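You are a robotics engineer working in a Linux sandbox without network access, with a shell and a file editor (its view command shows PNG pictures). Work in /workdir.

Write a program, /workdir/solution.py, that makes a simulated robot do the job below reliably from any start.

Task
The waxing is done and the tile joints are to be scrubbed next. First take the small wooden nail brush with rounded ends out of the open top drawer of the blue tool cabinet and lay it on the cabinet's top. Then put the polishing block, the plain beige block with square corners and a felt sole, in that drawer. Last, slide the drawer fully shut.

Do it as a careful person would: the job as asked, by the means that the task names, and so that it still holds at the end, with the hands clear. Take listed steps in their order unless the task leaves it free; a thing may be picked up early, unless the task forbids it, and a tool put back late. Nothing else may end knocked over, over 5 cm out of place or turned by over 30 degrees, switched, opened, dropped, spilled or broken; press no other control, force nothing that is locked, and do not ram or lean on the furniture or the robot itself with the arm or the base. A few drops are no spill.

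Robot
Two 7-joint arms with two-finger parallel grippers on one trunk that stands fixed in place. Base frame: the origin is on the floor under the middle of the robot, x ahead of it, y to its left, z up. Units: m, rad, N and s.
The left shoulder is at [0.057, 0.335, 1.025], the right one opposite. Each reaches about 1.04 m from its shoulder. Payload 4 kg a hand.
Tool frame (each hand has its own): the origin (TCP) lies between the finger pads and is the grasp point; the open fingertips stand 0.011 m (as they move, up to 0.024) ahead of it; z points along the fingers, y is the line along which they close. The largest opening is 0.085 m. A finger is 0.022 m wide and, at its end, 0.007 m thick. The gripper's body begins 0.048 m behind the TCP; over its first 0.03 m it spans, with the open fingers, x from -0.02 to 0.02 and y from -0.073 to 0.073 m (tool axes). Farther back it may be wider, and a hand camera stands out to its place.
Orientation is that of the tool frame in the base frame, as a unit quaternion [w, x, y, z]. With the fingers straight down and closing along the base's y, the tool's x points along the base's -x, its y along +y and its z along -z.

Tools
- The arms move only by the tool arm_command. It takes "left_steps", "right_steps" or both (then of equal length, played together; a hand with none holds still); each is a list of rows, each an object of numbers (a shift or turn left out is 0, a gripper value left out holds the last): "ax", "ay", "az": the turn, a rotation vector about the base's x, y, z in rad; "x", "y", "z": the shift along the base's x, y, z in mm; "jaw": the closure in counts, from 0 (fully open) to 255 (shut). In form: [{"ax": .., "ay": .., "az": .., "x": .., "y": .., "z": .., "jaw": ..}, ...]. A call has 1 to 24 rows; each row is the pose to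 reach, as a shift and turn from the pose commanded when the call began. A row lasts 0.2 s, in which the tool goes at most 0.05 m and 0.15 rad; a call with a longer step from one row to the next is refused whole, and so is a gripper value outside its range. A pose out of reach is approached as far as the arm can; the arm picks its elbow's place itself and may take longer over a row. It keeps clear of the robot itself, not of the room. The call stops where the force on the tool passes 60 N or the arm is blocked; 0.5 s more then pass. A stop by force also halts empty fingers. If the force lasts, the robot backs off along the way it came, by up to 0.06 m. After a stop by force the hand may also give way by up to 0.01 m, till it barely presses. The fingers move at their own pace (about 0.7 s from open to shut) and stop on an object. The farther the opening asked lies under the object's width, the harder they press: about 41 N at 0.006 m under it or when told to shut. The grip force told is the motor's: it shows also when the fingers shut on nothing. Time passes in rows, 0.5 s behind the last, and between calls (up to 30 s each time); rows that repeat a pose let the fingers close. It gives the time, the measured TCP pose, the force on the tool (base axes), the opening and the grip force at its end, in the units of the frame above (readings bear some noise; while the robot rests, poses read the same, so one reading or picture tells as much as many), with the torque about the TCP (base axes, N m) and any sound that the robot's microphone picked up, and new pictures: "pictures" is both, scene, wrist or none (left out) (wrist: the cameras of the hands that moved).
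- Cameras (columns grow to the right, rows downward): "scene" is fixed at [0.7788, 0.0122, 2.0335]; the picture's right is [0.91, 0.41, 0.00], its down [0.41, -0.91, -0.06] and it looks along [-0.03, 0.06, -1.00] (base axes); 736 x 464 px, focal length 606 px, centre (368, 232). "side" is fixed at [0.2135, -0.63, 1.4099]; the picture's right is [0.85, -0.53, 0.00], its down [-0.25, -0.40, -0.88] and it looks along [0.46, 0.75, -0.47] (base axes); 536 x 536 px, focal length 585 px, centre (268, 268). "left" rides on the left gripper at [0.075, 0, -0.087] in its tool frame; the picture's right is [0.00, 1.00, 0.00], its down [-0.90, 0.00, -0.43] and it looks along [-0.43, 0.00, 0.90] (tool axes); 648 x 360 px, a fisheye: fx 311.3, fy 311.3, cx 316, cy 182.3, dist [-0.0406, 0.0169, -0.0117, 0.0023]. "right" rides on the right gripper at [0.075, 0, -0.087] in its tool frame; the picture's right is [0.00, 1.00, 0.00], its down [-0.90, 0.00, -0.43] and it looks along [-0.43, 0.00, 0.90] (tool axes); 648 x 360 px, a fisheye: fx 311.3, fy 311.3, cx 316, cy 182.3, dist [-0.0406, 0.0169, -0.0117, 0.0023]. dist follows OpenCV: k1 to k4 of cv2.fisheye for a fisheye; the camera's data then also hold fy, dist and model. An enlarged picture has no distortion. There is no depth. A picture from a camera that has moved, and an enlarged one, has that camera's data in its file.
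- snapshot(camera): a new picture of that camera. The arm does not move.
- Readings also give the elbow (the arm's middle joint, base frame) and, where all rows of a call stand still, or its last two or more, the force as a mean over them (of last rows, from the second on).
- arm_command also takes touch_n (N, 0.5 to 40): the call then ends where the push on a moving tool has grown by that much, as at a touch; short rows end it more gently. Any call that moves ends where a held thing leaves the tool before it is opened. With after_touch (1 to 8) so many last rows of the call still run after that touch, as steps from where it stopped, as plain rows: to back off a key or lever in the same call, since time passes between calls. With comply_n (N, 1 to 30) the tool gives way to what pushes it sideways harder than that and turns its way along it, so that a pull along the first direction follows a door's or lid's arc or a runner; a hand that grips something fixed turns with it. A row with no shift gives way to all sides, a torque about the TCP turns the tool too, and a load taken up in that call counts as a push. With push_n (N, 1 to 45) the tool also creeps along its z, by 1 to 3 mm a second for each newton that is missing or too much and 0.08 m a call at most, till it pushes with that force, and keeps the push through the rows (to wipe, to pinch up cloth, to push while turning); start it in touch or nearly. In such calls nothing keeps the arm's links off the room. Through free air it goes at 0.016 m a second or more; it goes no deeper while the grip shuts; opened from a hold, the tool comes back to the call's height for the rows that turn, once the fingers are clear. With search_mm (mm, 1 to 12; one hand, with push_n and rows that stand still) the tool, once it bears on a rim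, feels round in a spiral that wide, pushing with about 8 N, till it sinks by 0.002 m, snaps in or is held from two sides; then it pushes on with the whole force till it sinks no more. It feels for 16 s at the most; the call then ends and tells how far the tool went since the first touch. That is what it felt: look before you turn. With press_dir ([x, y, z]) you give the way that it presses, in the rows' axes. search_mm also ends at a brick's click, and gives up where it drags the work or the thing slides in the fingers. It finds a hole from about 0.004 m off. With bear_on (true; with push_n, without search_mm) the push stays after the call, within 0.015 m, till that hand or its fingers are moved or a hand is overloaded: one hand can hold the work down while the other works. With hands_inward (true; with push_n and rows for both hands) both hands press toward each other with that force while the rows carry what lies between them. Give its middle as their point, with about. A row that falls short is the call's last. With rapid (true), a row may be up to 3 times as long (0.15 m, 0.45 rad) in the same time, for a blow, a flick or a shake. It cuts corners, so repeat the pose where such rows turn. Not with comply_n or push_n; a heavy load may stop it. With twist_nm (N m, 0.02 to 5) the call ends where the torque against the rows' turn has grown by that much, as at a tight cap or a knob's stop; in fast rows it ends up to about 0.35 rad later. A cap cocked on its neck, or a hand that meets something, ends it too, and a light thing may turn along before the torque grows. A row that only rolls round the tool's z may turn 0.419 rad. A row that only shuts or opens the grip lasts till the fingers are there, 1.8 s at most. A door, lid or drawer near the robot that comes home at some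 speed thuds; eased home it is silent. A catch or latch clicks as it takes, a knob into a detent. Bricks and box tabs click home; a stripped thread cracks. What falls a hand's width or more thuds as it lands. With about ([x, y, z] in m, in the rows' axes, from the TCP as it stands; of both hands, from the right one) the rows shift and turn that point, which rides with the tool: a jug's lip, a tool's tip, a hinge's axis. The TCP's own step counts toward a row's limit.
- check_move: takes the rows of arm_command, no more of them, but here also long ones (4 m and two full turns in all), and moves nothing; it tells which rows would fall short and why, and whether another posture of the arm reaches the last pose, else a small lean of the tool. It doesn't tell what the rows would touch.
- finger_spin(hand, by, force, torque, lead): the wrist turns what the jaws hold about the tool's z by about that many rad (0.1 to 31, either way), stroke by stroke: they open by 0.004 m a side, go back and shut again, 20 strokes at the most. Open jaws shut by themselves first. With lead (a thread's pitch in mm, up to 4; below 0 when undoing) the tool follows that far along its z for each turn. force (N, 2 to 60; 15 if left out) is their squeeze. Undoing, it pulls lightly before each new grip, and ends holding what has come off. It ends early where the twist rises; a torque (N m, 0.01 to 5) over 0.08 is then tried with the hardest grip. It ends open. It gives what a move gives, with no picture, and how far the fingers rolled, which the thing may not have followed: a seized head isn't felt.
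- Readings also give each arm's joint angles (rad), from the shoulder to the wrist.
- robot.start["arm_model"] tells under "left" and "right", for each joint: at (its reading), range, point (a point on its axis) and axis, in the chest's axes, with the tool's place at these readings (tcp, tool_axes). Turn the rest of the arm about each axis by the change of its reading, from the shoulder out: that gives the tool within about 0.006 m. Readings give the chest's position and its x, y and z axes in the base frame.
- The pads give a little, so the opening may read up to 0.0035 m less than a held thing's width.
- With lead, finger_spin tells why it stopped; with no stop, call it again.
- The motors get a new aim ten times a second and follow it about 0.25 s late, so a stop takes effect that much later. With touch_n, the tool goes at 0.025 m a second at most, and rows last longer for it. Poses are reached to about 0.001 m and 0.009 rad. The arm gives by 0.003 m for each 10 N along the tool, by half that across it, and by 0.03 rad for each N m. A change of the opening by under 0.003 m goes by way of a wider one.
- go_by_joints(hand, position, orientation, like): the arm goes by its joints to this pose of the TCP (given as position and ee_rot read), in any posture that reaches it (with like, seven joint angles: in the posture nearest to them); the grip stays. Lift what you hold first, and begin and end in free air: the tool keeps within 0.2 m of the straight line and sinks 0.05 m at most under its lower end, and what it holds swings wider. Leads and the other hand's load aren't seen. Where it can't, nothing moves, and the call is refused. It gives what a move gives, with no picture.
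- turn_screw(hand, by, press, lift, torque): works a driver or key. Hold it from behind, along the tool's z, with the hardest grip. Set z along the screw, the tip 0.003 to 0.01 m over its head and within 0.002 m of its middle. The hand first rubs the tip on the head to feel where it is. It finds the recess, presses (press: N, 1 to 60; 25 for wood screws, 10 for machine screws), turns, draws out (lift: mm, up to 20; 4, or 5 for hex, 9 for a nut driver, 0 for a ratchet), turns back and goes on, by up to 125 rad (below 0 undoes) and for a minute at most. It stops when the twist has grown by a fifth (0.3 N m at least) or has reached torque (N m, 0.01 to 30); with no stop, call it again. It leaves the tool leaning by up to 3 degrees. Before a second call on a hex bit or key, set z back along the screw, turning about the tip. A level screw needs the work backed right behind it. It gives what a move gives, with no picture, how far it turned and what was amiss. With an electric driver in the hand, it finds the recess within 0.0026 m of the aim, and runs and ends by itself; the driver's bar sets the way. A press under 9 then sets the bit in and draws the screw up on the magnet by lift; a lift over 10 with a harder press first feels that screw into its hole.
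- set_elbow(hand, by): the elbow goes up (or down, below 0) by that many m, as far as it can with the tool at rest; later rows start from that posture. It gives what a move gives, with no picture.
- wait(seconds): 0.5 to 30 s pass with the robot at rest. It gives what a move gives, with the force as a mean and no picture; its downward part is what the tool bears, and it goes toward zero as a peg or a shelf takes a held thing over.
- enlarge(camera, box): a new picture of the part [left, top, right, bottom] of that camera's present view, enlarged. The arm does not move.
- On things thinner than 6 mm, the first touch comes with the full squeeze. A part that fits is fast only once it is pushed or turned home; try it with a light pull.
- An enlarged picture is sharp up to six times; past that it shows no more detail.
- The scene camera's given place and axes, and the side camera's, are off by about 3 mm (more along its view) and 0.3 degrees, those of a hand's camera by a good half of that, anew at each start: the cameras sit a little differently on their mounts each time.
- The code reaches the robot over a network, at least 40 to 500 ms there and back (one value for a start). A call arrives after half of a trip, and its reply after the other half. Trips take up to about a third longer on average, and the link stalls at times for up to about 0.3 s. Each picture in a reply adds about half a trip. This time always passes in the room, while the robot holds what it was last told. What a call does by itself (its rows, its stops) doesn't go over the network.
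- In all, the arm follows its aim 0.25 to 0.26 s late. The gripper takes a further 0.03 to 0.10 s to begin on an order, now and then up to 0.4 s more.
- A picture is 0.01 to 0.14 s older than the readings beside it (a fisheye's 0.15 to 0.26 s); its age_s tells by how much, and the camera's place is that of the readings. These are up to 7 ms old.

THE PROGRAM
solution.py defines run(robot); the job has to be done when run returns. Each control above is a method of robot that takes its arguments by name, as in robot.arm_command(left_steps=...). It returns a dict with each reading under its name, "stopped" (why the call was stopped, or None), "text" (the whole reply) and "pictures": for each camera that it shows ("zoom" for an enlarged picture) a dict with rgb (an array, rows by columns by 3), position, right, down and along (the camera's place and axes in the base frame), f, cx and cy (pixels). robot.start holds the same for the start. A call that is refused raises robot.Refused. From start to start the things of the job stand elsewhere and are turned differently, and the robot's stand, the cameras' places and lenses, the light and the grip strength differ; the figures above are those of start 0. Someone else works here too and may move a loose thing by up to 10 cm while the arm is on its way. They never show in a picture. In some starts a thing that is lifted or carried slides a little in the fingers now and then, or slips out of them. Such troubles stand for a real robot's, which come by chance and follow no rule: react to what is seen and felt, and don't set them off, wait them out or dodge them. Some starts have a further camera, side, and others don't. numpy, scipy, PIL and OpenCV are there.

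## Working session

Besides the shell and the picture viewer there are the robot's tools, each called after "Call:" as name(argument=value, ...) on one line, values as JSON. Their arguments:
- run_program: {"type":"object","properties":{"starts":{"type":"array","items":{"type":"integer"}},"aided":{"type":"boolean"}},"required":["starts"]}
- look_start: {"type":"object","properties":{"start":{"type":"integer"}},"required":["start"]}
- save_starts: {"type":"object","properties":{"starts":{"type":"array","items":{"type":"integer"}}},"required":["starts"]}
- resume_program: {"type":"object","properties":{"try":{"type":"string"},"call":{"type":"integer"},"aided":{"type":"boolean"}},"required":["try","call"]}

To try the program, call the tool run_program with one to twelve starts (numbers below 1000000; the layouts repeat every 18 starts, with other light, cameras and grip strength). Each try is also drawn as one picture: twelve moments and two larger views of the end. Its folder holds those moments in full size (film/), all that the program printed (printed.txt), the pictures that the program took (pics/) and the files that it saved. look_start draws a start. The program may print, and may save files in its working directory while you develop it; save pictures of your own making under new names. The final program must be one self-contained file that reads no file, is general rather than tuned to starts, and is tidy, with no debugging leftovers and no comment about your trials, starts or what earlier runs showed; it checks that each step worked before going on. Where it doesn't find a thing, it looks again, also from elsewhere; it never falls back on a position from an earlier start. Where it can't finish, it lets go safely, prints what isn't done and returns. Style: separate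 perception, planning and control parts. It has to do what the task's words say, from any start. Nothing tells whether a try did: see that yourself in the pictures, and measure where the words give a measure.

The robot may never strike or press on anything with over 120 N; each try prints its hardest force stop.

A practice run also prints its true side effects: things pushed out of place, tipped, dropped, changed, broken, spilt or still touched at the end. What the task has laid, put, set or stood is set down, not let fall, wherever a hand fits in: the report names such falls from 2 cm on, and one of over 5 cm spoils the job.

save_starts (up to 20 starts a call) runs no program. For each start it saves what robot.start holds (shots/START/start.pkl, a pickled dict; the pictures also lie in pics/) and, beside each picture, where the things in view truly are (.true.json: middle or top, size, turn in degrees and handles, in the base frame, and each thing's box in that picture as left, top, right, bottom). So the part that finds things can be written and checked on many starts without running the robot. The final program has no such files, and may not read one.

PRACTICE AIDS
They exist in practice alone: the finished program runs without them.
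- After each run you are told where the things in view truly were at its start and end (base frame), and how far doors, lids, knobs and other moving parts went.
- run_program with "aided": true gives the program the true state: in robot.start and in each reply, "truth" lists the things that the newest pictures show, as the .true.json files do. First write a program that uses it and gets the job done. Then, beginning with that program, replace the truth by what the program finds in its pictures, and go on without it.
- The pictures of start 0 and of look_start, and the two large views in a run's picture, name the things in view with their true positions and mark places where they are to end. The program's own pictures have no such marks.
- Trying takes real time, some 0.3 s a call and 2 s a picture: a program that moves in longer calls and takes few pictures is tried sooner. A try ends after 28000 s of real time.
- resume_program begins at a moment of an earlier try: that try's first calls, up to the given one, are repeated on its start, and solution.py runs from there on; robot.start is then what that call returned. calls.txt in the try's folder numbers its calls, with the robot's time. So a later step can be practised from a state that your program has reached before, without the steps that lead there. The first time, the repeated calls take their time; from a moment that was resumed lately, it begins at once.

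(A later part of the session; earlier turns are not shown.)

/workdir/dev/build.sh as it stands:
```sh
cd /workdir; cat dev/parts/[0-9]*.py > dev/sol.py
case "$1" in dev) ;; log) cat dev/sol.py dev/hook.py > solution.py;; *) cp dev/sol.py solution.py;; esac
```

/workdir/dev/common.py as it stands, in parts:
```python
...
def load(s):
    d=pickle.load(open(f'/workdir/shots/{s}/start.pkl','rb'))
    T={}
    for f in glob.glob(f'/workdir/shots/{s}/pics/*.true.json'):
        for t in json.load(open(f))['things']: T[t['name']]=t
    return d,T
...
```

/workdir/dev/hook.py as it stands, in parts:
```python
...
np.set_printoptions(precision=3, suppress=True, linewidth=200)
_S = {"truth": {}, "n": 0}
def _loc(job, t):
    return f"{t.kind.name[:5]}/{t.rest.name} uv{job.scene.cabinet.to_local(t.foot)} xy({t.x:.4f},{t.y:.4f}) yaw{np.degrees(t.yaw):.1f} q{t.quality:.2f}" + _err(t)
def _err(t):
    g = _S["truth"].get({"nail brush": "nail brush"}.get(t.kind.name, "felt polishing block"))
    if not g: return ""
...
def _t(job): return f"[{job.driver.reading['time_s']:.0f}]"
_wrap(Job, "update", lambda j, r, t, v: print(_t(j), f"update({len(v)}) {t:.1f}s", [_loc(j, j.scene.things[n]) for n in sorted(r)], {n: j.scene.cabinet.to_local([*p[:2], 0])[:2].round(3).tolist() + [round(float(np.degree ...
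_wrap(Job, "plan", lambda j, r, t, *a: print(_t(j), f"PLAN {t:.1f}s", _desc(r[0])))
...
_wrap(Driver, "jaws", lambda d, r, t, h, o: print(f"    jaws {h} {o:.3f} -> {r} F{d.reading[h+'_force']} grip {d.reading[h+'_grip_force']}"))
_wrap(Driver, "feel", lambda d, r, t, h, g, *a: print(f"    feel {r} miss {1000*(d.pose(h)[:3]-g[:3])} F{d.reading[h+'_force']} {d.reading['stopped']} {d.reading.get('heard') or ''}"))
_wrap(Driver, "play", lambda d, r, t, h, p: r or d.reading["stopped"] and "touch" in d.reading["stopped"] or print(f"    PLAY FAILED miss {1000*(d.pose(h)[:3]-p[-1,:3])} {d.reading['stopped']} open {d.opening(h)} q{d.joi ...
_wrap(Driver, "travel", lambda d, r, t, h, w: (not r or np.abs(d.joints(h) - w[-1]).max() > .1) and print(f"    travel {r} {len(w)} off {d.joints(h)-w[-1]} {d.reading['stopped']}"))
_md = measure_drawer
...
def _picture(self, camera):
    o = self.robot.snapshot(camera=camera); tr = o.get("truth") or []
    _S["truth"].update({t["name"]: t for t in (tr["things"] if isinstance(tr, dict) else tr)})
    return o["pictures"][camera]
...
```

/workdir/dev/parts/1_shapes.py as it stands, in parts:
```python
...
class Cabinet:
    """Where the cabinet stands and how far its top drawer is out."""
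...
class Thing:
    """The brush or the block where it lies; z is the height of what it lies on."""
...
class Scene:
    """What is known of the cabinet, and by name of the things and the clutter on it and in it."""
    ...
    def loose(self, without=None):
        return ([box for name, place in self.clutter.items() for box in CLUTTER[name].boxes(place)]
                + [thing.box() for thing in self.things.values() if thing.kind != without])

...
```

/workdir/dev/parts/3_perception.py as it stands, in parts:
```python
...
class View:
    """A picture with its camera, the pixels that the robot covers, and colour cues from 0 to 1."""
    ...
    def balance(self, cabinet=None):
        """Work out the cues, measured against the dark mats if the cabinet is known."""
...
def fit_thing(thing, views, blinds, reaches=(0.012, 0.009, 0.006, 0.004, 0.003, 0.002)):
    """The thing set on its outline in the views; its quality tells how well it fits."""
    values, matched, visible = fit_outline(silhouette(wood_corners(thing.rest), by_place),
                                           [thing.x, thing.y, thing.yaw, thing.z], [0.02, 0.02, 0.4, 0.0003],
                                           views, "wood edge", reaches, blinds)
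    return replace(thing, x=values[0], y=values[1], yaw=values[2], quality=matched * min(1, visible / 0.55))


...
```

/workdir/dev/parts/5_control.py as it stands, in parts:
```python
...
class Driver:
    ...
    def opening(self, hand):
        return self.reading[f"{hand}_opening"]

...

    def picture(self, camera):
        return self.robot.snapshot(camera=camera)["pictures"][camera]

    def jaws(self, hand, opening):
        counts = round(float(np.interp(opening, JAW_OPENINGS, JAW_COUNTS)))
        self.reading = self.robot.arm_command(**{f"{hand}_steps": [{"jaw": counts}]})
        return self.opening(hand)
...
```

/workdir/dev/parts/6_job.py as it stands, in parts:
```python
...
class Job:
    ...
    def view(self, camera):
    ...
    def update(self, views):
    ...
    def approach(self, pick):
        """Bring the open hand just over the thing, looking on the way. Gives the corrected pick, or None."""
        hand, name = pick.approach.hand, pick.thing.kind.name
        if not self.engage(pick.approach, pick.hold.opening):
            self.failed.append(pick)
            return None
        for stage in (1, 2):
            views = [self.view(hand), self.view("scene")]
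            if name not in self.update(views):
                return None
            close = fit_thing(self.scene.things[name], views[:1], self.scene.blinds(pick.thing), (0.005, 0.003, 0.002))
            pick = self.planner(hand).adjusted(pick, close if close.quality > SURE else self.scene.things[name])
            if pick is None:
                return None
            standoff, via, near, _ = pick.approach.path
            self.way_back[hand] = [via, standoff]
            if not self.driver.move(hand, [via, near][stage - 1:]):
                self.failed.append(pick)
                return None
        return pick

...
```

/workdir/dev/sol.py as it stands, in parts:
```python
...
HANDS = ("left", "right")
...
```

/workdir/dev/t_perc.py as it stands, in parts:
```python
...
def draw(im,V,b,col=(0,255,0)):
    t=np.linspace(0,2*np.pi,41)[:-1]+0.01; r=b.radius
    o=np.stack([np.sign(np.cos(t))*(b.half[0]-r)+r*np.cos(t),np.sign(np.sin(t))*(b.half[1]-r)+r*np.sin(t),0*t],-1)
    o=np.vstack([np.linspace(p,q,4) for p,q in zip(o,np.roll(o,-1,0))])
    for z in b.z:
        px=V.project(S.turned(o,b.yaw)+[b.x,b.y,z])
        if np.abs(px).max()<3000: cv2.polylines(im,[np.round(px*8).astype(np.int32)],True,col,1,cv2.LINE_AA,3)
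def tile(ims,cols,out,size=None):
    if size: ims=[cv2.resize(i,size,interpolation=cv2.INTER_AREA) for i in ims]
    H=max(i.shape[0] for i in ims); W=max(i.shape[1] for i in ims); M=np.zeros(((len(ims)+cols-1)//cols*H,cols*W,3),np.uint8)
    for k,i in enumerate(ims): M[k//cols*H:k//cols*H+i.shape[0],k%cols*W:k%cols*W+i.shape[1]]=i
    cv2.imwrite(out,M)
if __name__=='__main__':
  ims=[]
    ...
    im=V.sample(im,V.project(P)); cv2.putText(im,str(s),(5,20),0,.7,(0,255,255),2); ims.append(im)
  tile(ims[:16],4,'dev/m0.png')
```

Call:
run_program(starts=[4,0], aided=true)

```text
start 4: the program ran to its end; ended at 186 s after 87 calls; force stops 0; side effects: none; picture: runs/008_start4/film.png
truly, at the start (base frame, m): nail brush middle [0.548, 0.231, 0.869], turned 87.0 degrees; cabinet top top [0.918, 0.1, 0.96], turned -90.0 degrees; felt polishing block middle [0.803, 0.011, 0.976], turned 2.0 degrees; top cabinet drawer inside top [0.659, 0.1, 0.852], turned -90.0 degrees; top cabinet drawer middle [0.569, 0.1, 0.872], slid to 0.25 (shut 0.0, open 0.375); batch card middle [0.745, 0.3, 0.96], turned -90.0 degrees; paste wax tin middle [0.765, 0.12, 0.974], turned 0.0 degrees
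truly, at the end (base frame, m): nail brush middle [0.914, -0.051, 0.977], turned -2.0 degrees; cabinet top top [0.918, 0.1, 0.96], turned -90.0 degrees; felt polishing block middle [0.873, 0.035, 0.868], turned -28.0 degrees; top cabinet drawer middle [0.819, 0.1, 0.872], slid to -0.0 (shut 0.0, open 0.375)
truly, parts that move: top cabinet drawer slides from 0 (shut) to 375 (open) mm: 250 at the start, -0 to 250 on the way, -0 at the end; degreaser bottle trigger turns from 0 (shut) to 20 (open) degrees: -0 at the start, -0 to -0 on the way, -0 at the end; second cabinet drawer slides from 0 (shut) to 375 (open) mm: 0 at the start, 0 to 0 on the way, 0 at the end; third cabinet drawer slides from 0 (shut) to 375 (open) mm: 0 at the start, 0 to 0 on the way, 0 at the end; fourth cabinet drawer slides from 0 (shut) to 375 (open) mm: 0 at the start, 0 to 0 on the way, 0 at the end
F[0.5, 0.2, -1.0] None 
    jaws left 0.000 -> 0.0497 F[-0.3, -0.8, 0.1] grip 27.3
[124] grasp -> True
[126] update(2) 1.6s ['nail /upright uv[-0.003 -0.152  0.96 ] xy(0.9151,-0.0535) yaw-1.6 q0.79 ERR(1.1,-2.5,0.4) z0.977 tilt0'] {}
    PLAY FAILED miss [-0.043 -1.263 11.452] stopped in row 14 (left hand): the force on the tool changed by as much as was asked; the commanded pose now lies on the row's line, as far along as the tool got open 0.0497 q[ 0.449  0.595 -0.045  1.836  0.375  0.059 -0.36 ] ut the tool's z of: [4.363, -4.363] | chest position: [-0.0001, 0.0, 1.0247] | chest axes: [[1.0, 0.0, 0.0], [0.0, 1.0, 0.0], [0.0, 0.0, 1.0]] | stopped in row 14 (left hand): the force on the tool changed by as much as was asked; the commanded pose now lies on the row's line, as far along as the tool got
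    feel True miss [-0.043 -1.263 11.452] F[0.8, 0.0, 0.6] stopped in row 14 (left hand): the force on the tool changed by as much as was asked; the commanded pose now lies on the row's line, as far along as the tool got 
    jaws left 0.075 -> 0.0751 F[-0.1, 1.0, -0.4] grip 0.1
[144] set_down -> True
[144] carry -> True
[144] update(2) 1.6s ['nail /upright uv[-0.003 -0.152  0.96 ] xy(0.9150,-0.0537) yaw-1.7 q1.00 ERR(1.0,-2.7,0.3) z0.977 tilt0', 'polis/upright uv[-0.297 -0.06   0.852] xy(0.6210,0.0368) yaw-28.0 q0.66 ERR(-1.0,1.8,0.0) z0.868 tilt0'] {}
[144] lies_at -> True
    travel True 1 off [-0.155  0.001 -0.152 -0.003  0.002 -0.004 -0.002] None
    jaws left 0.000 -> 0.0 F[0.0, 0.2, 1.1] grip 22.5
    feel False miss [ 0.524  0.016 -0.512] F[0.4, 1.1, 0.4] None 
    PLAY FAILED miss [-7.439  1.13   1.288] stopped in row 23 (left hand): the force on the tool changed by as much as was asked; the commanded pose now lies on the row's line, as far along as the tool got open 0.0 q[ 0.386  0.59  -0.155  1.51   0.456  0.716 -0.801]  z of: [4.363, -3.316] | chest position: [-0.0001, 0.0, 1.0247] | chest axes: [[1.0, 0.0, 0.0], [0.0, 1.0, 0.0], [0.0, 0.0, 1.0]] | heard: click | stopped in row 23 (left hand): the force on the tool changed by as much as was asked; the commanded pose now lies on the row's line, as far along as the tool got
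    feel True miss [-7.439  1.13   1.288] F[0.0, -0.3, 0.2] stopped in row 23 (left hand): the force on the tool changed by as much as was asked; the commanded pose now lies on the row's line, as far along as the tool got click
    drawer (np.float64(0.003657620425251398), np.float64(0.27027206420898436))
[177] shut_drawer -> None

start 0: the program ran to its end; ended at 190 s after 107 calls; force stops 0; side effects: none; picture: runs/008_start0/film.png
truly, at the start (base frame, m): nail brush middle [0.625, 0.008, 0.869], turned 163.0 degrees; cabinet top top [0.918, 0.1, 0.96], turned -90.0 degrees; felt polishing block middle [0.848, -0.031, 0.976], turned -105.0 degrees; top cabinet drawer inside top [0.659, 0.1, 0.852], turned -90.0 degrees; top cabinet drawer middle [0.569, 0.1, 0.872], slid to 0.25 (shut 0.0, open 0.375); batch card middle [0.79, 0.265, 0.96], turned -90.0 degrees
truly, at the end (base frame, m): nail brush middle [0.839, 0.373, 0.977], turned -177.0 degrees; cabinet top top [0.918, 0.1, 0.96], turned -90.0 degrees; felt polishing block middle [0.863, 0.001, 0.868], turned -148.0 degrees; top cabinet drawer middle [0.819, 0.1, 0.872], slid to -0.0 (shut 0.0, open 0.375)
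truly, parts that move: top cabinet drawer slides from 0 (shut) to 375 (open) mm: 250 at the start, -0 to 250 on the way, -0 at the end; second cabinet drawer slides from 0 (shut) to 375 (open) mm: 0 at the start, 0 to 0 on the way, 0 at the end; degreaser bottle trigger turns from 0 (shut) to 20 (open) degrees: -0 at the start, -0 to -0 on the way, -0 at the end; third cabinet drawer slides from 0 (shut) to 375 (open) mm: 0 at the start, 0 to 0 on the way, 0 at the end; fourth cabinet drawer slides from 0 (shut) to 375 (open) mm: 0 at the start, 0 to 0 on the way, 0 at the end
the tool got open 0.0509 q[ 0.538  0.604  0.009  1.815 -0.244  0.068  0.26 ] he tool's z of: [4.363, -4.189] | chest position: [-0.0001, 0.0001, 1.0246] | chest axes: [[1.0, 0.0, 0.0], [0.0, 1.0, 0.0], [0.0, 0.0, 1.0]] | stopped in row 10 (right hand): the force on the tool changed by as much as was asked; the commanded pose now lies on the row's line, as far along as the tool got
    feel True miss [-0.071  0.755 18.835] F[-0.9, 0.4, 0.2] stopped in row 10 (right hand): the force on the tool changed by as much as was asked; the commanded pose now lies on the row's line, as far along as the tool got 
    PLAY FAILED miss [-0.071  0.355  5.935] None open 0.0505 q[ 0.555  0.606  0.028  1.813 -0.25   0.073  0.251] p_force: 35.1 | right_joint angles: [0.555, 0.606, 0.028, 1.813, -0.25, 0.073, 0.251] | right_elbow: [0.2681, -0.2074, 1.3697] | right joints allow a turn about the tool's z of: [4.363, -4.363] | chest position: [-0.0003, 0.0001, 1.0246] | chest axes: [[1.0, 0.0, 0.0002], [0.0, 1.0, 0.0], [-0.0002, 0.0, 1.0]]
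    feel False miss [-0.071  0.355  5.935] F[-2.5, 1.3, 6.5] None 
    jaws right 0.085 -> 0.0851 F[-0.5, 0.3, -0.4] grip 0.0
[152] set_down -> True
[152] carry -> True
[152] update(2) 1.2s ['nail /upright uv[-0.079  0.273  0.96 ] xy(0.8385,0.3772) yaw3.2 q1.00 ERR(-0.5,4.2,0.2) z0.977 tilt0', 'polis/upright uv[-0.306 -0.1    0.852] xy(0.6127,0.0041) yaw32.0 q0.99 ERR(-0.3,3.1,-0.0) z0.868 tilt0'] {}
[152] lies_at -> True
    jaws right 0.000 -> 0.0002 F[-0.7, 0.7, 0.1] grip 32.5
    feel False miss [ 0.593  0.083 -0.812] F[0.2, -0.4, 0.0] None 
    PLAY FAILED miss [-7.703 -0.063  0.988] stopped in row 21 (right hand): the force on the tool changed by as much as was asked; the commanded pose now lies on the row's line, as far along as the tool got open 0.0002 q[ 0.766  0.857 -0.019  0.983  0.379  1.018 -0.935] f: [2.618, -4.189] | chest position: [-0.0001, 0.0001, 1.0246] | chest axes: [[1.0, 0.0, 0.0], [0.0, 1.0, 0.0], [0.0, 0.0, 1.0]] | heard: click | stopped in row 21 (right hand): the force on the tool changed by as much as was asked; the commanded pose now lies on the row's line, as far along as the tool got
    feel True miss [-7.703 -0.063  0.988] F[-0.5, -0.1, 0.2] stopped in row 21 (right hand): the force on the tool changed by as much as was asked; the commanded pose now lies on the row's line, as far along as the tool got click
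    drawer (np.float64(0.0008582043707484032), np.float64(0.25957181453704836))
[184] shut_drawer -> None
```

```bash
cd /workdir
ls runs runs/008_start0 | head -60; grep -v "PLAY FAILED" runs/008_start0/printed.txt | cut -c1-420 | sed 's/stopped in row \([0-9]*\).*got/touch\1/'
```

```text
runs:
003_start25
004_start16
005_start16
006_start4
008_start0
008_start4

runs/008_start0:
calls.txt
film
film.png
look01.pkl
look02.pkl
look03.pkl
look04.pkl
look05.pkl
look06.pkl
look07.pkl
look08.pkl
look09.pkl
look10.pkl
look11.pkl
look12.pkl
look13.pkl
look14.pkl
look15.pkl
pics
printed.txt
solution.py
[0] update(1) 2.1s ['nail /upright uv[-0.294 -0.092  0.852] xy(0.6195,0.0116) yaw162.8 q1.00 ERR(-5.5,3.6,-0.2) z0.869 tilt0', 'polis/upright uv[-0.069 -0.132  0.96 ] xy(0.8446,-0.0284) yaw75.5 q1.00 ERR(-3.4,2.6,0.5) z0.976 tilt0'] {'tin': [-0.108, -0.015, 0], 'hand brush': [-0.006, -0.253, 0], 'card': [-0.126, 0.165, 91], 'ink pad': [-0.003, 0.096, 88], 'bottle': [0.133, -0.052, -50], 'stamp': [0.012, 0.213, 84]}
[29] update(2) 2.4s ['nail /upright uv[-0.293 -0.093  0.852] xy(0.6256,0.0111) yaw163.2 q1.00 ERR(0.6,3.1,0.2) z0.869 tilt0', 'polis/upright uv[-0.069 -0.132  0.96 ] xy(0.8494,-0.0274) yaw75.7 q1.00 ERR(1.4,3.6,0.7) z0.976 tilt0'] {'tin': [-0.105, -0.015, 0], 'hand brush': [-0.006, -0.252, 0], 'card': [-0.126, 0.165, 91], 'ink pad': [-0.003, 0.093, 88], 'bottle': [0.114, -0.059, -83], 'stamp': [0.009, 0.21, 92]}
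[29] survey Cabinet(x=np.float64(0.918051559411711), y=np.float64(0.1044841813201027), yaw=np.float64(0.002609429053353349), out=np.float64(0.24779671441929135)) {'scene': (np.float64(-4.4), np.float64(-1.2), np.float64(5.9))}
[29] update(2) 1.3s ['nail /upright uv[-0.293 -0.093  0.852] xy(0.6255,0.0112) yaw163.1 q1.00 ERR(0.5,3.2,0.1) z0.869 tilt0', 'polis/upright uv[-0.069 -0.132  0.96 ] xy(0.8494,-0.0274) yaw75.6 q1.00 ERR(1.4,3.6,0.6) z0.976 tilt0'] {}
[29] PLAN 3.6s left c1.5 yaw-17 sk0 t15 r0 ah15 z40 o71 -> [0.755 0.388 1.    0.076]
    jaws left 0.071 -> 0.0704 F[0.2, -0.5, -1.0] grip 0.0
[52] update(2) 1.3s ['nail /upright uv[-0.294 -0.097  0.852] xy(0.6246,0.0067) yaw162.8 q0.86 ERR(-0.4,-1.3,-0.2) z0.869 tilt0', 'polis/upright uv[-0.069 -0.132  0.96 ] xy(0.8492,-0.0272) yaw75.9 q1.00 ERR(1.2,3.8,0.9) z0.976 tilt0'] {}
[56] update(2) 1.2s ['nail /upright uv[-0.293 -0.097  0.852] xy(0.6252,0.0065) yaw162.8 q1.00 ERR(9.2,61.5,2.8) z0.869 tilt0', 'polis/upright uv[-0.069 -0.132  0.96 ] xy(0.8492,-0.0273) yaw75.9 q1.00 ERR(1.2,3.7,0.9) z0.976 tilt0'] {}
[59] approach -> left c1.5 yaw-17 sk0 t15 r0 ah15 z40 o71 -> [0.755 0.388 1.    0.076]
    feel True miss [ 1.879 -0.184  4.791] F[0.0, 0.6, 0.5] touch11 
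[66] grasp -> False
[66] update(2) 1.8s ['nail /upright uv[-0.302 -0.16   0.852] xy(0.6162,-0.0561) yaw165.8 q0.63 ERR(0.2,0.9,4.8) z0.869 tilt0', 'polis/upright uv[-0.069 -0.132  0.96 ] xy(0.8492,-0.0273) yaw75.9 q1.00 ERR(1.2,3.7,0.9) z0.976 tilt0'] {}
[66] PLAN 3.3s left c1.5 yaw-14 sk0 t30 r0 ah4 z29 o61 -> [0.838 0.374 0.989 0.05 ]
    jaws left 0.061 -> 0.0603 F[0.0, 0.8, -0.6] grip 0.1
[74] update(2) 1.5s ['nail /upright uv[-0.303 -0.159  0.852] xy(0.6159,-0.0553) yaw164.3 q0.68 ERR(-0.1,1.7,3.3) z0.869 tilt0', 'polis/upright uv[-0.069 -0.132  0.96 ] xy(0.8492,-0.0273) yaw75.8 q1.00 ERR(1.2,3.7,0.8) z0.976 tilt0'] {}
[78] update(2) 0.9s ['nail /upright uv[-0.302 -0.161  0.852] xy(0.6161,-0.0578) yaw160.8 q0.87 ERR(0.1,-0.8,-0.2) z0.869 tilt0', 'polis/upright uv[-0.069 -0.132  0.96 ] xy(0.8492,-0.0273) yaw75.8 q1.00 ERR(1.2,3.7,0.8) z0.976 tilt0'] {}
[80] approach -> left c1.5 yaw-20 sk0 t30 r0 ah4 z29 o61 -> [0.838 0.374 0.989 0.05 ]
    feel False miss [ 0.711 -1.62   0.064] F[0.7, -0.2, 0.0] None 
    jaws left 0.000 -> 0.0359 F[1.0, -0.1, 0.7] grip 40.6
[84] grasp -> True
[86] update(2) 1.3s ['polis/upright uv[-0.069 -0.132  0.96 ] xy(0.8492,-0.0273) yaw75.9 q1.00 ERR(1.2,3.7,0.9) z0.976 tilt0'] {}
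    feel True miss [-0.852 -1.286 13.264] F[-0.1, -0.5, 0.3] touch12 
    jaws left 0.061 -> 0.0606 F[0.2, -0.3, 0.6] grip 0.0
[106] set_down -> True
[106] carry -> True
[106] update(2) 1.7s ['nail /upright uv[-0.078  0.268  0.96 ] xy(0.8393,0.3719) yaw2.8 q0.78 ERR(0.3,-1.1,-0.2) z0.977 tilt0', 'polis/upright uv[-0.069 -0.132  0.96 ] xy(0.8491,-0.0273) yaw76.0 q0.98 ERR(1.1,3.7,1.0) z0.976 tilt0'] {}
[106] lies_at -> True
[106] update(2) 1.6s ['nail /upright uv[-0.078  0.268  0.96 ] xy(0.8393,0.3718) yaw2.9 q0.78 ERR(0.3,-1.2,-0.1) z0.977 tilt0', 'polis/upright uv[-0.069 -0.132  0.96 ] xy(0.8491,-0.0273) yaw76.1 q0.98 ERR(1.1,3.7,1.1) z0.976 tilt0'] {}
[106] PLAN 1.1s right c2.2 yaw46 sk-30 t38 r-9 ah5 z31 o85 -> [ 0.605 -0.004  0.883  0.547]
[122] update(2) 1.1s ['nail /upright uv[-0.079  0.273  0.96 ] xy(0.8385,0.3772) yaw3.2 q1.00 ERR(-0.5,4.2,0.2) z0.977 tilt0', 'polis/upright uv[-0.071 -0.132  0.96 ] xy(0.8475,-0.0280) yaw75.1 q0.99 ERR(-0.5,3.0,0.1) z0.976 tilt0'] {}
[126] update(2) 1.1s ['nail /upright uv[-0.079  0.273  0.96 ] xy(0.8385,0.3772) yaw3.2 q1.00 ERR(-0.5,4.2,0.2) z0.977 tilt0', 'polis/upright uv[-0.071 -0.132  0.96 ] xy(0.8474,-0.0278) yaw75.2 q0.97 ERR(-0.6,3.2,0.2) z0.976 tilt0'] {}
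[128] approach -> right c2.2 yaw45 sk-30 t38 r-9 ah5 z31 o85 -> [ 0.605 -0.004  0.883  0.547]
    feel False miss [-0.082  1.095 -1.577] F[0.6, -1.1, 0.1] None 
    jaws right 0.000 -> 0.0537 F[-0.4, -0.3, 5.7] grip 38.2
[133] grasp -> True
[135] update(2) 1.0s ['nail /upright uv[-0.079  0.273  0.96 ] xy(0.8385,0.3772) yaw3.2 q1.00 ERR(-0.5,4.2,0.2) z0.977 tilt0'] {}
    feel True miss [-0.071  0.755 18.835] F[-0.9, 0.4, 0.2] touch10 
    feel False miss [-0.071  0.355  5.935] F[-2.5, 1.3, 6.5] None 
    jaws right 0.085 -> 0.0851 F[-0.5, 0.3, -0.4] grip 0.0
[152] set_down -> True
[152] carry -> True
[152] update(2) 1.2s ['nail /upright uv[-0.079  0.273  0.96 ] xy(0.8385,0.3772) yaw3.2 q1.00 ERR(-0.5,4.2,0.2) z0.977 tilt0', 'polis/upright uv[-0.306 -0.1    0.852] xy(0.6127,0.0041) yaw32.0 q0.99 ERR(-0.3,3.1,-0.0) z0.868 tilt0'] {}
[152] lies_at -> True
    jaws right 0.000 -> 0.0002 F[-0.7, 0.7, 0.1] grip 32.5
    feel False miss [ 0.593  0.083 -0.812] F[0.2, -0.4, 0.0] None 
    feel True miss [-7.703 -0.063  0.988] F[-0.5, -0.1, 0.2] touch21 click
    drawer (np.float64(0.0008582043707484032), np.float64(0.25957181453704836))
[184] shut_drawer -> None
```

View /workdir/runs/008_start0/film.png

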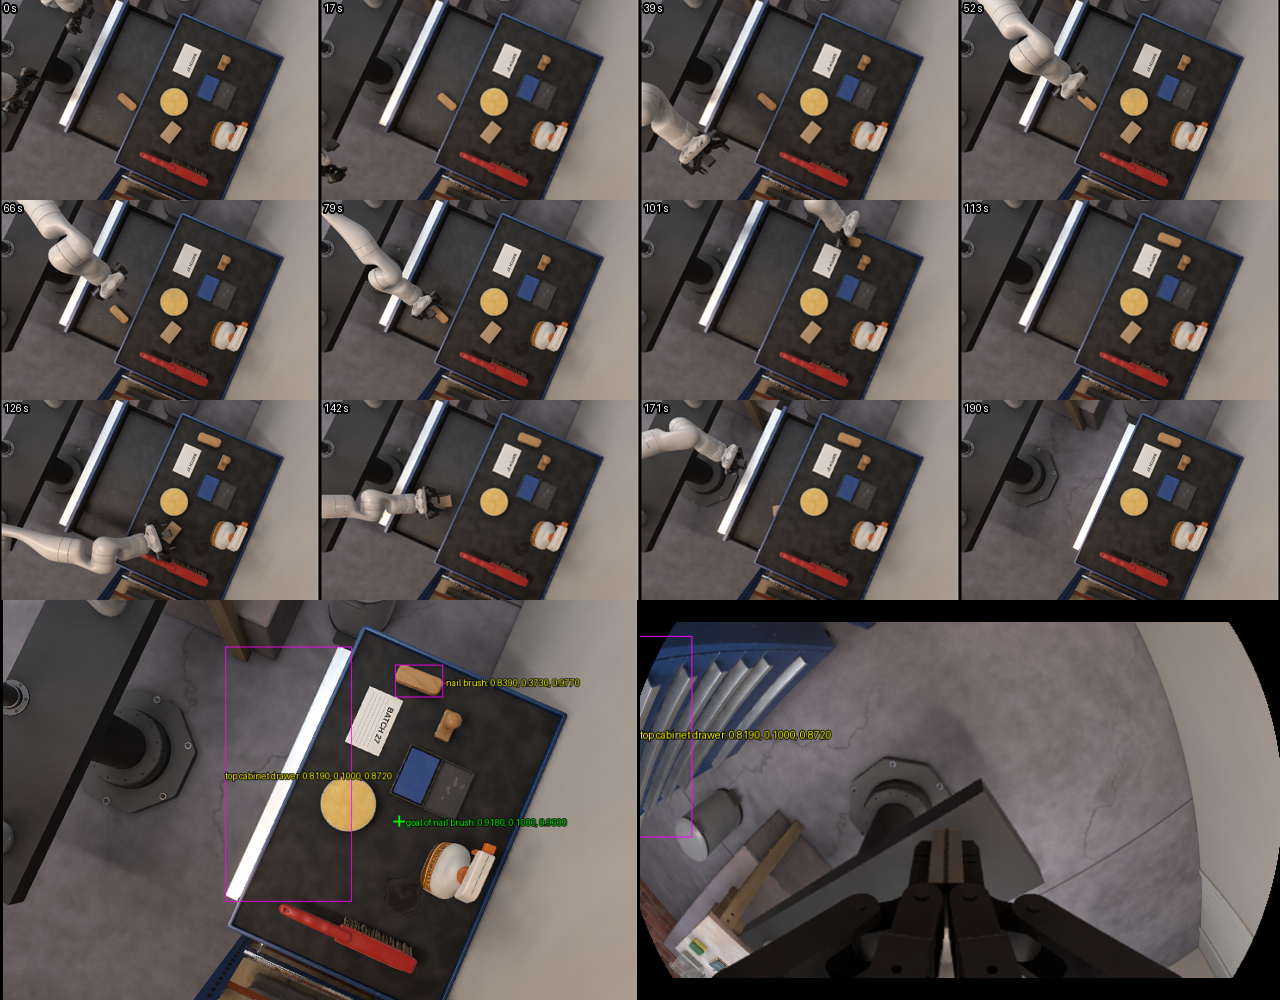

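```bash
cd /workdir; cat > dev/looks.py <<'E'
from t_perc import *
import os
def getlook(run,n):
    d=pickle.load(open(f'/workdir/runs/{run}/look{n:02d}.pkl','rb'))
    kinds={k.name:k for k in (S.BRUSH,S.BLOCK)}
    th={n:S.Thing(kinds[n],{r.name:r for r in kinds[n].rests}[t[0]],*t[1:]) for n,t in d['things'].items()}
    sc=S.Scene(S.Cabinet(*d['cab']),d['clutter'],th); views=[]
    for p,b in d['views']:
        p=dict(p,rgb=cv2.imdecode(p['rgb'],1)); V=S.View(p,b); V.balance(sc.cabinet); V.bgr=p['rgb'][:,:,::-1].copy(); views.append(V)
    return sc,views,d
def nlooks(run): return len(glob.glob(f'/workdir/runs/{run}/look*.pkl'))
def shown(V,boxes=(),mask=True):
    im=V.bgr.copy()
    if mask: im[V.clear<.5]=(im[V.clear<.5]*[1,.6,1]+[25,0,25]).clip(0,255)
    for b in boxes: draw(im,V,b)
    return im
if __name__=='__main__':
    ims=[]
    for n in sys.argv[2:]:
        sc,views,d=getlook(sys.argv[1],int(n))
        for V in views:
            im=shown(V,sc.loose()); cv2.putText(im,n,(5,20),0,.7,(0,255,255),2); ims.append(im)
    tile(ims,2,'dev/m0.png')
E
cd dev; cd ..; python dev/looks.py 008_start0 2 5 6; sed -n 18,34p runs/008_start0/calls.txt | cut -c1-170
```

```text
18 41.1 s go_by_joints
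19 43.3 s go_by_joints
20 45.9 s go_by_joints
21 48.4 s go_by_joints
22 50.8 s go_by_joints
23 51.8 s arm_command
24 51.9 s snapshot
25 52.0 s snapshot
26 54.7 s arm_command
27 56.3 s arm_command
28 56.4 s snapshot
29 56.5 s snapshot
30 58.7 s arm_command
31 61.8 s arm_command
32 62.8 s arm_command
33 64.4 s arm_command
34 65.6 s arm_command
```

View /workdir/dev/m0.png

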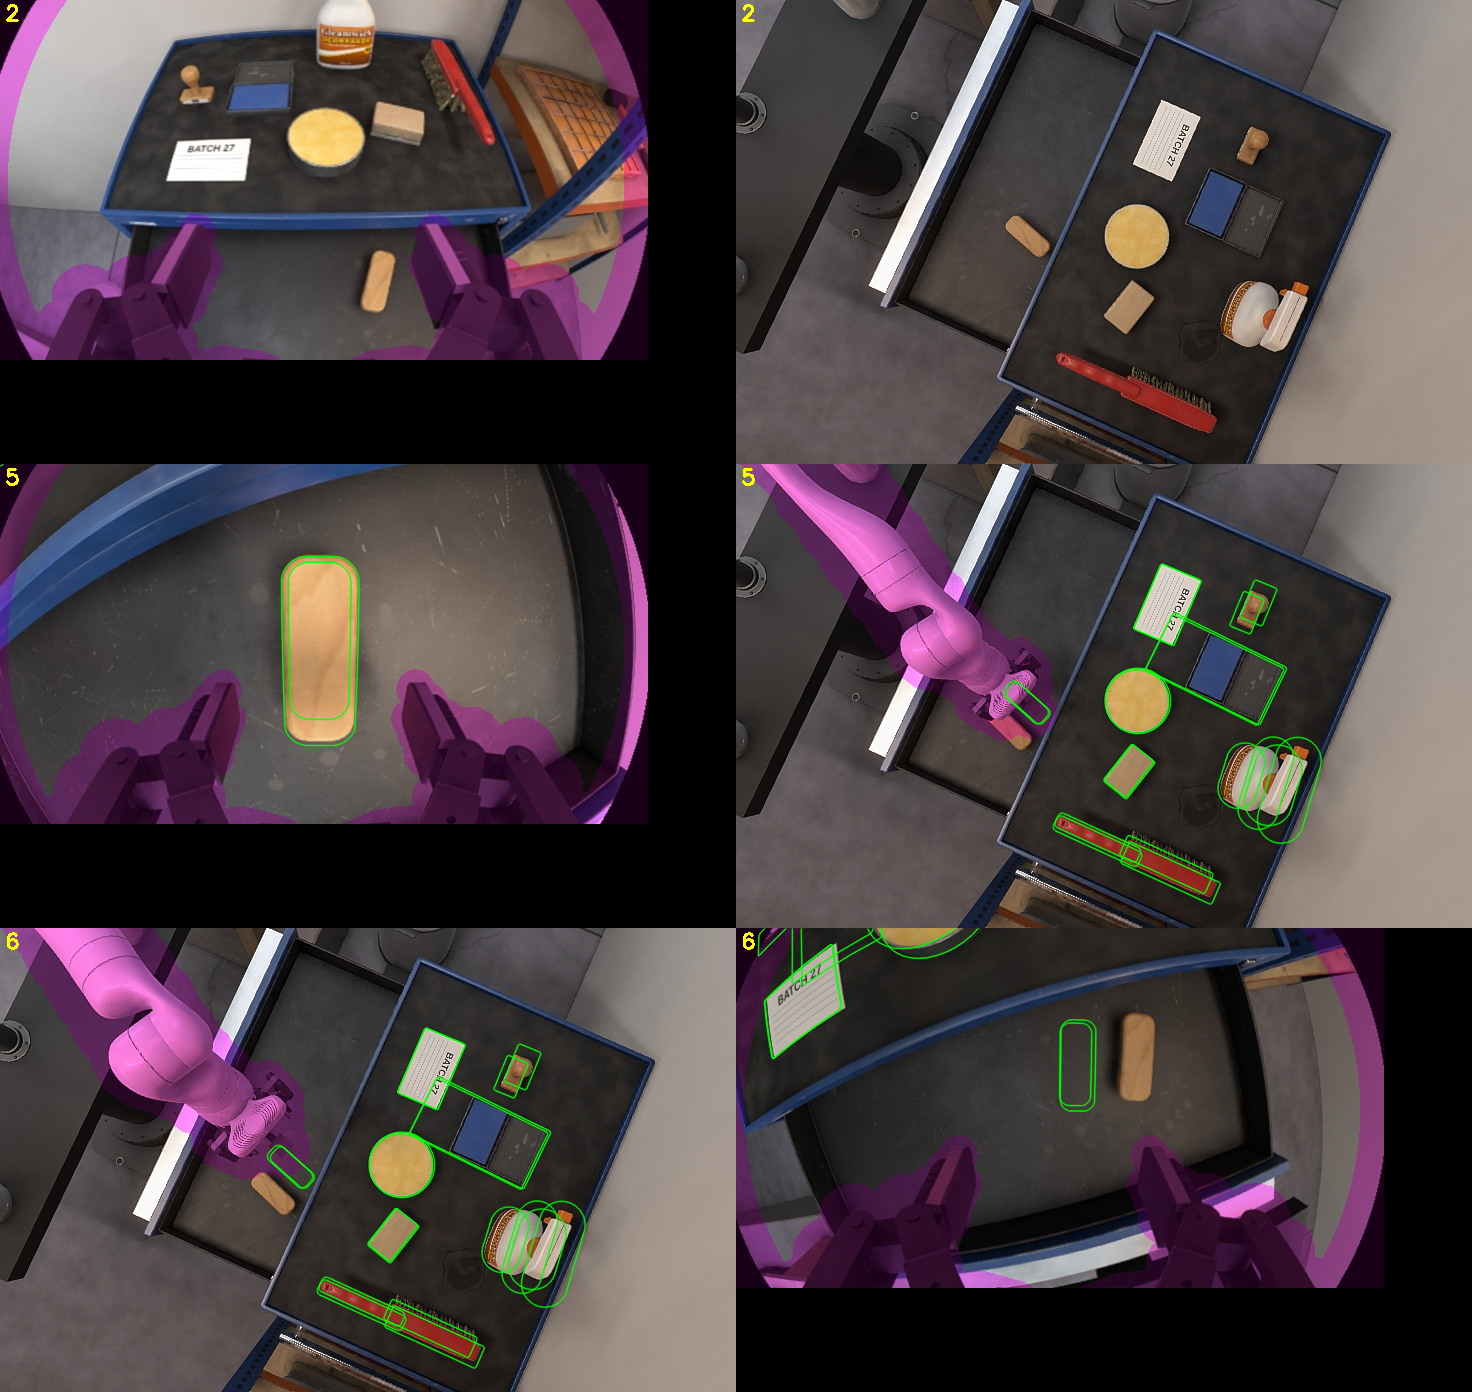

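```bash
cd /workdir; python - <<'E'
p='dev/parts/6_job.py'; s=open(p).read()
s=s.replace('''            views = [self.view(hand), self.view("scene")]
            if name not in self.update(views):
                return None
            close = fit_thing(self.scene.things[name], views[:1],''','''            views = [self.view("scene"), self.view(hand)]
            if name not in self.update(views):
                return None
            close = fit_thing(self.scene.things[name], views[1:],''')
s=s.replace('[self.view(hand), self.view("scene")]','[self.view("scene"), self.view(hand)]')
open(p,'w').write(s)
p='dev/parts/5_control.py'; s=open(p).read()
s=s.replace('''    def picture(self, camera):
        return self.robot.snapshot(camera=camera)["pictures"][camera]
''','''    def picture(self, camera):
        """A picture; a hand camera's lags behind its place, so the arm comes to rest first."""
        if camera in HANDS:
            self.reading = self.robot.wait(seconds=0.5)
        return self.robot.snapshot(camera=camera)["pictures"][camera]
''')
open(p,'w').write(s)
p='dev/hook.py'; s=open(p).read()
s=s.replace('_S = {"truth": {}, "n": 0}','''_S = {"truth": {}, "n": 0}
import builtins as _b
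def print(*a):
    if str(a[0]).startswith(("Not fin", "The hands")): _b.print(*a)
    with open("log.txt", "a") as f: _b.print(*a, file=f)''')
s=s.replace('''    o = self.robot.snapshot(camera=camera); tr''','''    if camera in HANDS: self.reading = self.robot.wait(seconds=0.5)
    o = self.robot.snapshot(camera=camera); tr''')
s=s.replace('''r or d.reading["stopped"] and "touch" in d.reading["stopped"] or''','''r or d.reading["stopped"] and "as much as was asked" in d.reading["stopped"] or''')
s=s.replace(''', d.reading["text"][-300:].replace("\\n", " | ")))''',''', {k: v for k, v in d.reading.items() if "reach" in k or "short" in k}))''')
s=s.replace('''{d.reading['stopped']} {d.reading.get('heard') or ''}''','''{(d.reading['stopped'] or '').replace('the force on the tool changed by as much as was asked','touch').split(';')[0]} open {d.opening(h)} {d.reading.get('heard') or ''}''')
s=s.replace('''f"update({len(v)}) {t:.1f}s"''','''f"look{_S['n']} {t:.1f}s"''')
s=s.replace('''xy({t.x:.4f},{t.y:.4f}) ''','')
open(p,'w').write(s)
E
sh dev/build.sh log; python -c "import solution"
```

```text
(no output)
```

Call:
run_program(starts=[1,2,3,5,6,7,8,9], aided=true)

```text
start 1: the program ran to its end; ended at 80 s after 54 calls; force stops 0; side effects: joint brush was dropped, not set down; nail brush was let fall 6 cm into its place; picture: runs/009_start1/film.png
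truly, at the start (base frame, m): nail brush middle [0.585, 0.279, 0.869], turned 142.0 degrees; cabinet top top [0.918, 0.15, 0.96], turned -90.0 degrees; felt polishing block middle [0.903, 0.04, 0.976], turned 64.0 degrees; top cabinet drawer inside top [0.659, 0.15, 0.852], turned -90.0 degrees; top cabinet drawer middle [0.569, 0.15, 0.872], slid to 0.25 (shut 0.0, open 0.375)
truly, at the end (base frame, m): nail brush middle [0.551, 0.218, 0.869], turned 80.0 degrees; cabinet top top [0.918, 0.15, 0.96], turned -90.0 degrees; felt polishing block middle [0.903, 0.04, 0.976], turned 64.0 degrees; top cabinet drawer inside top [0.659, 0.15, 0.852], turned -90.0 degrees; top cabinet drawer middle [0.569, 0.15, 0.872], slid to 0.25 (shut 0.0, open 0.375)
truly, parts that move: top cabinet drawer slides from 0 (shut) to 375 (open) mm: 250 at the start, 250 to 250 on the way, 250 at the end; second cabinet drawer slides from 0 (shut) to 375 (open) mm: 0 at the start, 0 to 0 on the way, 0 at the end; third cabinet drawer slides from 0 (shut) to 375 (open) mm: 0 at the start, 0 to 0 on the way, 0 at the end; fourth cabinet drawer slides from 0 (shut) to 375 (open) mm: 0 at the start, 0 to 0 on the way, 0 at the end
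Not finished, as there is no safe way to take the nail brush: the nail brush is not on the cabinet's top; the polishing block is not in the drawer; the drawer is not shut.

start 2: the program ran to its end; ended at 117 s after 61 calls; force stops 0; side effects: none; picture: runs/009_start2/film.png
truly, at the start (base frame, m): nail brush middle [0.561, -0.03, 0.869], turned -29.0 degrees; cabinet top top [0.968, 0.1, 0.96], turned -90.0 degrees; felt polishing block middle [0.894, -0.061, 0.976], turned -51.0 degrees; top cabinet drawer inside top [0.709, 0.1, 0.852], turned -90.0 degrees; top cabinet drawer middle [0.619, 0.1, 0.872], slid to 0.25 (shut 0.0, open 0.375)
truly, at the end (base frame, m): nail brush middle [0.813, 0.088, 0.87], turned -79.0 degrees; cabinet top top [0.968, 0.1, 0.96], turned -90.0 degrees; felt polishing block middle [0.894, -0.061, 0.976], turned -51.0 degrees; top cabinet drawer inside top [0.709, 0.1, 0.852], turned -90.0 degrees; top cabinet drawer middle [0.619, 0.1, 0.872], slid to 0.25 (shut 0.0, open 0.375)
truly, parts that move: top cabinet drawer slides from 0 (shut) to 375 (open) mm: 250 at the start, 250 to 250 on the way, 250 at the end; second cabinet drawer slides from 0 (shut) to 375 (open) mm: 0 at the start, 0 to 0 on the way, 0 at the end; third cabinet drawer slides from 0 (shut) to 375 (open) mm: 0 at the start, 0 to 0 on the way, 0 at the end; fourth cabinet drawer slides from 0 (shut) to 375 (open) mm: 0 at the start, 0 to 0 on the way, 0 at the end
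Not finished, as there is no safe way to take the nail brush: the nail brush is not on the cabinet's top; the polishing block is not in the drawer; the drawer is not shut.

start 3: the program ran to its end; ended at 211 s after 128 calls; force stops 0; side effects: none; picture: runs/009_start3/film.png
truly, at the start (base frame, m): nail brush middle [0.683, 0.131, 0.869], turned -98.0 degrees; cabinet top top [0.968, 0.15, 0.96], turned -90.0 degrees; felt polishing block middle [0.811, -0.02, 0.976], turned 4.0 degrees; top cabinet drawer inside top [0.709, 0.15, 0.852], turned -90.0 degrees; top cabinet drawer middle [0.619, 0.15, 0.872], slid to 0.25 (shut 0.0, open 0.375)
truly, at the end (base frame, m): nail brush middle [0.829, 0.092, 0.977], turned 142.0 degrees; cabinet top top [0.968, 0.15, 0.96], turned -90.0 degrees; felt polishing block middle [0.671, -0.03, 0.868], turned 27.0 degrees; top cabinet drawer inside top [0.709, 0.15, 0.852], turned -90.0 degrees; top cabinet drawer middle [0.619, 0.15, 0.872], slid to 0.25 (shut 0.0, open 0.375)
truly, parts that move: top cabinet drawer slides from 0 (shut) to 375 (open) mm: 250 at the start, 250 to 250 on the way, 250 at the end; second cabinet drawer slides from 0 (shut) to 375 (open) mm: 0 at the start, 0 to 0 on the way, 0 at the end; third cabinet drawer slides from 0 (shut) to 375 (open) mm: 0 at the start, 0 to 0 on the way, 0 at the end; fourth cabinet drawer slides from 0 (shut) to 375 (open) mm: 0 at the start, 0 to 0 on the way, 0 at the end; degreaser bottle trigger turns from 0 (shut) to 20 (open) degrees: -0 at the start, -0 to -0 on the way, -0 at the end
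Not finished, as the drawer's pull is out of reach: the drawer is not shut.

start 5: the program ran to its end; ended at 215 s after 107 calls; force stops 0; side effects: none; picture: runs/009_start5/film.png
truly, at the start (base frame, m): nail brush middle [0.531, 0.226, 0.869], turned 49.0 degrees; cabinet top top [0.918, 0.1, 0.96], turned -90.0 degrees; felt polishing block middle [0.929, -0.007, 0.976], turned -128.0 degrees; top cabinet drawer inside top [0.659, 0.1, 0.852], turned -90.0 degrees; top cabinet drawer middle [0.569, 0.1, 0.872], slid to 0.25 (shut 0.0, open 0.375)
truly, at the end (base frame, m): nail brush middle [0.782, 0.356, 0.977], turned -178.0 degrees; cabinet top top [0.918, 0.1, 0.96], turned -90.0 degrees; felt polishing block middle [0.874, 0.029, 0.868], turned -146.0 degrees; top cabinet drawer middle [0.819, 0.1, 0.872], slid to -0.0 (shut 0.0, open 0.375)
truly, parts that move: top cabinet drawer slides from 0 (shut) to 375 (open) mm: 250 at the start, -0 to 250 on the way, -0 at the end; second cabinet drawer slides from 0 (shut) to 375 (open) mm: 0 at the start, 0 to 0 on the way, 0 at the end; third cabinet drawer slides from 0 (shut) to 375 (open) mm: 0 at the start, 0 to 0 on the way, 0 at the end; fourth cabinet drawer slides from 0 (shut) to 375 (open) mm: 0 at the start, 0 to 0 on the way, 0 at the end; degreaser bottle trigger turns from 0 (shut) to 20 (open) degrees: -0 at the start, -0 to -0 on the way, -0 at the end

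start 6: the program ran to its end; ended at 209 s after 114 calls; force stops 0; side effects: none; picture: runs/009_start6/film.png
truly, at the start (base frame, m): nail brush middle [0.557, 0.278, 0.869], turned 54.0 degrees; cabinet top top [0.968, 0.1, 0.96], turned -90.0 degrees; felt polishing block middle [0.867, -0.079, 0.976], turned 4.0 degrees; top cabinet drawer inside top [0.709, 0.1, 0.852], turned -90.0 degrees; top cabinet drawer middle [0.619, 0.1, 0.872], slid to 0.25 (shut 0.0, open 0.375)
truly, at the end (base frame, m): nail brush middle [0.83, 0.369, 0.977], turned -178.0 degrees; cabinet top top [0.968, 0.1, 0.96], turned -90.0 degrees; felt polishing block middle [0.929, -0.057, 0.868], turned -32.0 degrees; top cabinet drawer middle [0.869, 0.1, 0.872], slid to -0.0 (shut 0.0, open 0.375)
truly, parts that move: top cabinet drawer slides from 0 (shut) to 375 (open) mm: 250 at the start, -0 to 250 on the way, -0 at the end; second cabinet drawer slides from 0 (shut) to 375 (open) mm: 0 at the start, 0 to 0 on the way, 0 at the end; third cabinet drawer slides from 0 (shut) to 375 (open) mm: 0 at the start, 0 to 0 on the way, 0 at the end; degreaser bottle trigger turns from 0 (shut) to 20 (open) degrees: -0 at the start, -0 to -0 on the way, -0 at the end; fourth cabinet drawer slides from 0 (shut) to 375 (open) mm: 0 at the start, 0 to 0 on the way, 0 at the end

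start 7: the program ran to its end; ended at 188 s after 105 calls; force stops 0; side effects: none; picture: runs/009_start7/film.png
truly, at the start (base frame, m): nail brush middle [0.694, -0.081, 0.869], turned -172.0 degrees; cabinet top top [0.968, 0.1, 0.96], turned -90.0 degrees; felt polishing block middle [0.832, -0.066, 0.976], turned 51.0 degrees; top cabinet drawer inside top [0.709, 0.1, 0.852], turned -90.0 degrees; top cabinet drawer middle [0.619, 0.1, 0.872], slid to 0.25 (shut 0.0, open 0.375)
truly, at the end (base frame, m): nail brush middle [0.835, 0.041, 0.977], turned 159.0 degrees; cabinet top top [0.968, 0.1, 0.96], turned -90.0 degrees; felt polishing block middle [0.92, -0.08, 0.868], turned 23.0 degrees; top cabinet drawer middle [0.869, 0.1, 0.872], slid to -0.0 (shut 0.0, open 0.375)
truly, parts that move: top cabinet drawer slides from 0 (shut) to 375 (open) mm: 250 at the start, -0 to 250 on the way, -0 at the end; second cabinet drawer slides from 0 (shut) to 375 (open) mm: 0 at the start, 0 to 0 on the way, 0 at the end; third cabinet drawer slides from 0 (shut) to 375 (open) mm: 0 at the start, 0 to 0 on the way, 0 at the end; fourth cabinet drawer slides from 0 (shut) to 375 (open) mm: 0 at the start, 0 to 0 on the way, 0 at the end; degreaser bottle trigger turns from 0 (shut) to 20 (open) degrees: -0 at the start, -0 to -0 on the way, -0 at the end

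start 8: the program ran to its end; ended at 115 s after 78 calls; force stops 0; side effects: none; picture: runs/009_start8/film.png
truly, at the start (base frame, m): nail brush middle [0.58, -0.072, 0.869], turned 168.0 degrees; cabinet top top [0.918, 0.1, 0.96], turned -90.0 degrees; felt polishing block middle [0.808, -0.042, 0.976], turned -113.0 degrees; top cabinet drawer inside top [0.659, 0.1, 0.852], turned -90.0 degrees; top cabinet drawer middle [0.569, 0.1, 0.872], slid to 0.25 (shut 0.0, open 0.375)
truly, at the end (base frame, m): nail brush middle [0.758, 0.2, 0.977], turned 124.0 degrees; cabinet top top [0.918, 0.1, 0.96], turned -90.0 degrees; felt polishing block middle [0.847, -0.099, 0.976], turned -113.0 degrees; top cabinet drawer inside top [0.659, 0.1, 0.852], turned -90.0 degrees; top cabinet drawer middle [0.569, 0.1, 0.872], slid to 0.25 (shut 0.0, open 0.375)
truly, parts that move: top cabinet drawer slides from 0 (shut) to 375 (open) mm: 250 at the start, 250 to 250 on the way, 250 at the end; second cabinet drawer slides from 0 (shut) to 375 (open) mm: 0 at the start, 0 to 0 on the way, 0 at the end; third cabinet drawer slides from 0 (shut) to 375 (open) mm: 0 at the start, 0 to 0 on the way, 0 at the end; fourth cabinet drawer slides from 0 (shut) to 375 (open) mm: 0 at the start, 0 to 0 on the way, 0 at the end; degreaser bottle trigger turns from 0 (shut) to 20 (open) degrees: -0 at the start, -0 to -0 on the way, -0 at the end
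Not finished, as there is no safe way to take the polishing block: the polishing block is not in the drawer; the drawer is not shut.

start 9: the program ran to its end; ended at 185 s after 105 calls; force stops 0; side effects: none; picture: runs/009_start9/film.png
truly, at the start (base frame, m): nail brush middle [0.517, -0.057, 0.869], turned 5.0 degrees; cabinet top top [0.918, 0.1, 0.96], turned -90.0 degrees; felt polishing block middle [0.732, 0.112, 0.976], turned 98.0 degrees; top cabinet drawer inside top [0.659, 0.1, 0.852], turned -90.0 degrees; top cabinet drawer middle [0.569, 0.1, 0.872], slid to 0.25 (shut 0.0, open 0.375)
truly, at the end (base frame, m): nail brush middle [0.768, -0.049, 0.977], turned 22.0 degrees; cabinet top top [0.918, 0.1, 0.96], turned -90.0 degrees; felt polishing block middle [0.843, -0.019, 0.868], turned 146.0 degrees; top cabinet drawer middle [0.819, 0.1, 0.872], slid to -0.0 (shut 0.0, open 0.375)
truly, parts that move: top cabinet drawer slides from 0 (shut) to 375 (open) mm: 250 at the start, -0 to 250 on the way, -0 at the end; second cabinet drawer slides from 0 (shut) to 375 (open) mm: 0 at the start, 0 to 0 on the way, 0 at the end; third cabinet drawer slides from 0 (shut) to 375 (open) mm: 0 at the start, 0 to 0 on the way, 0 at the end; degreaser bottle trigger turns from 0 (shut) to 20 (open) degrees: -0 at the start, -0 to -0 on the way, -0 at the end; fourth cabinet drawer slides from 0 (shut) to 375 (open) mm: 0 at the start, 0 to 0 on the way, 0 at the end
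```

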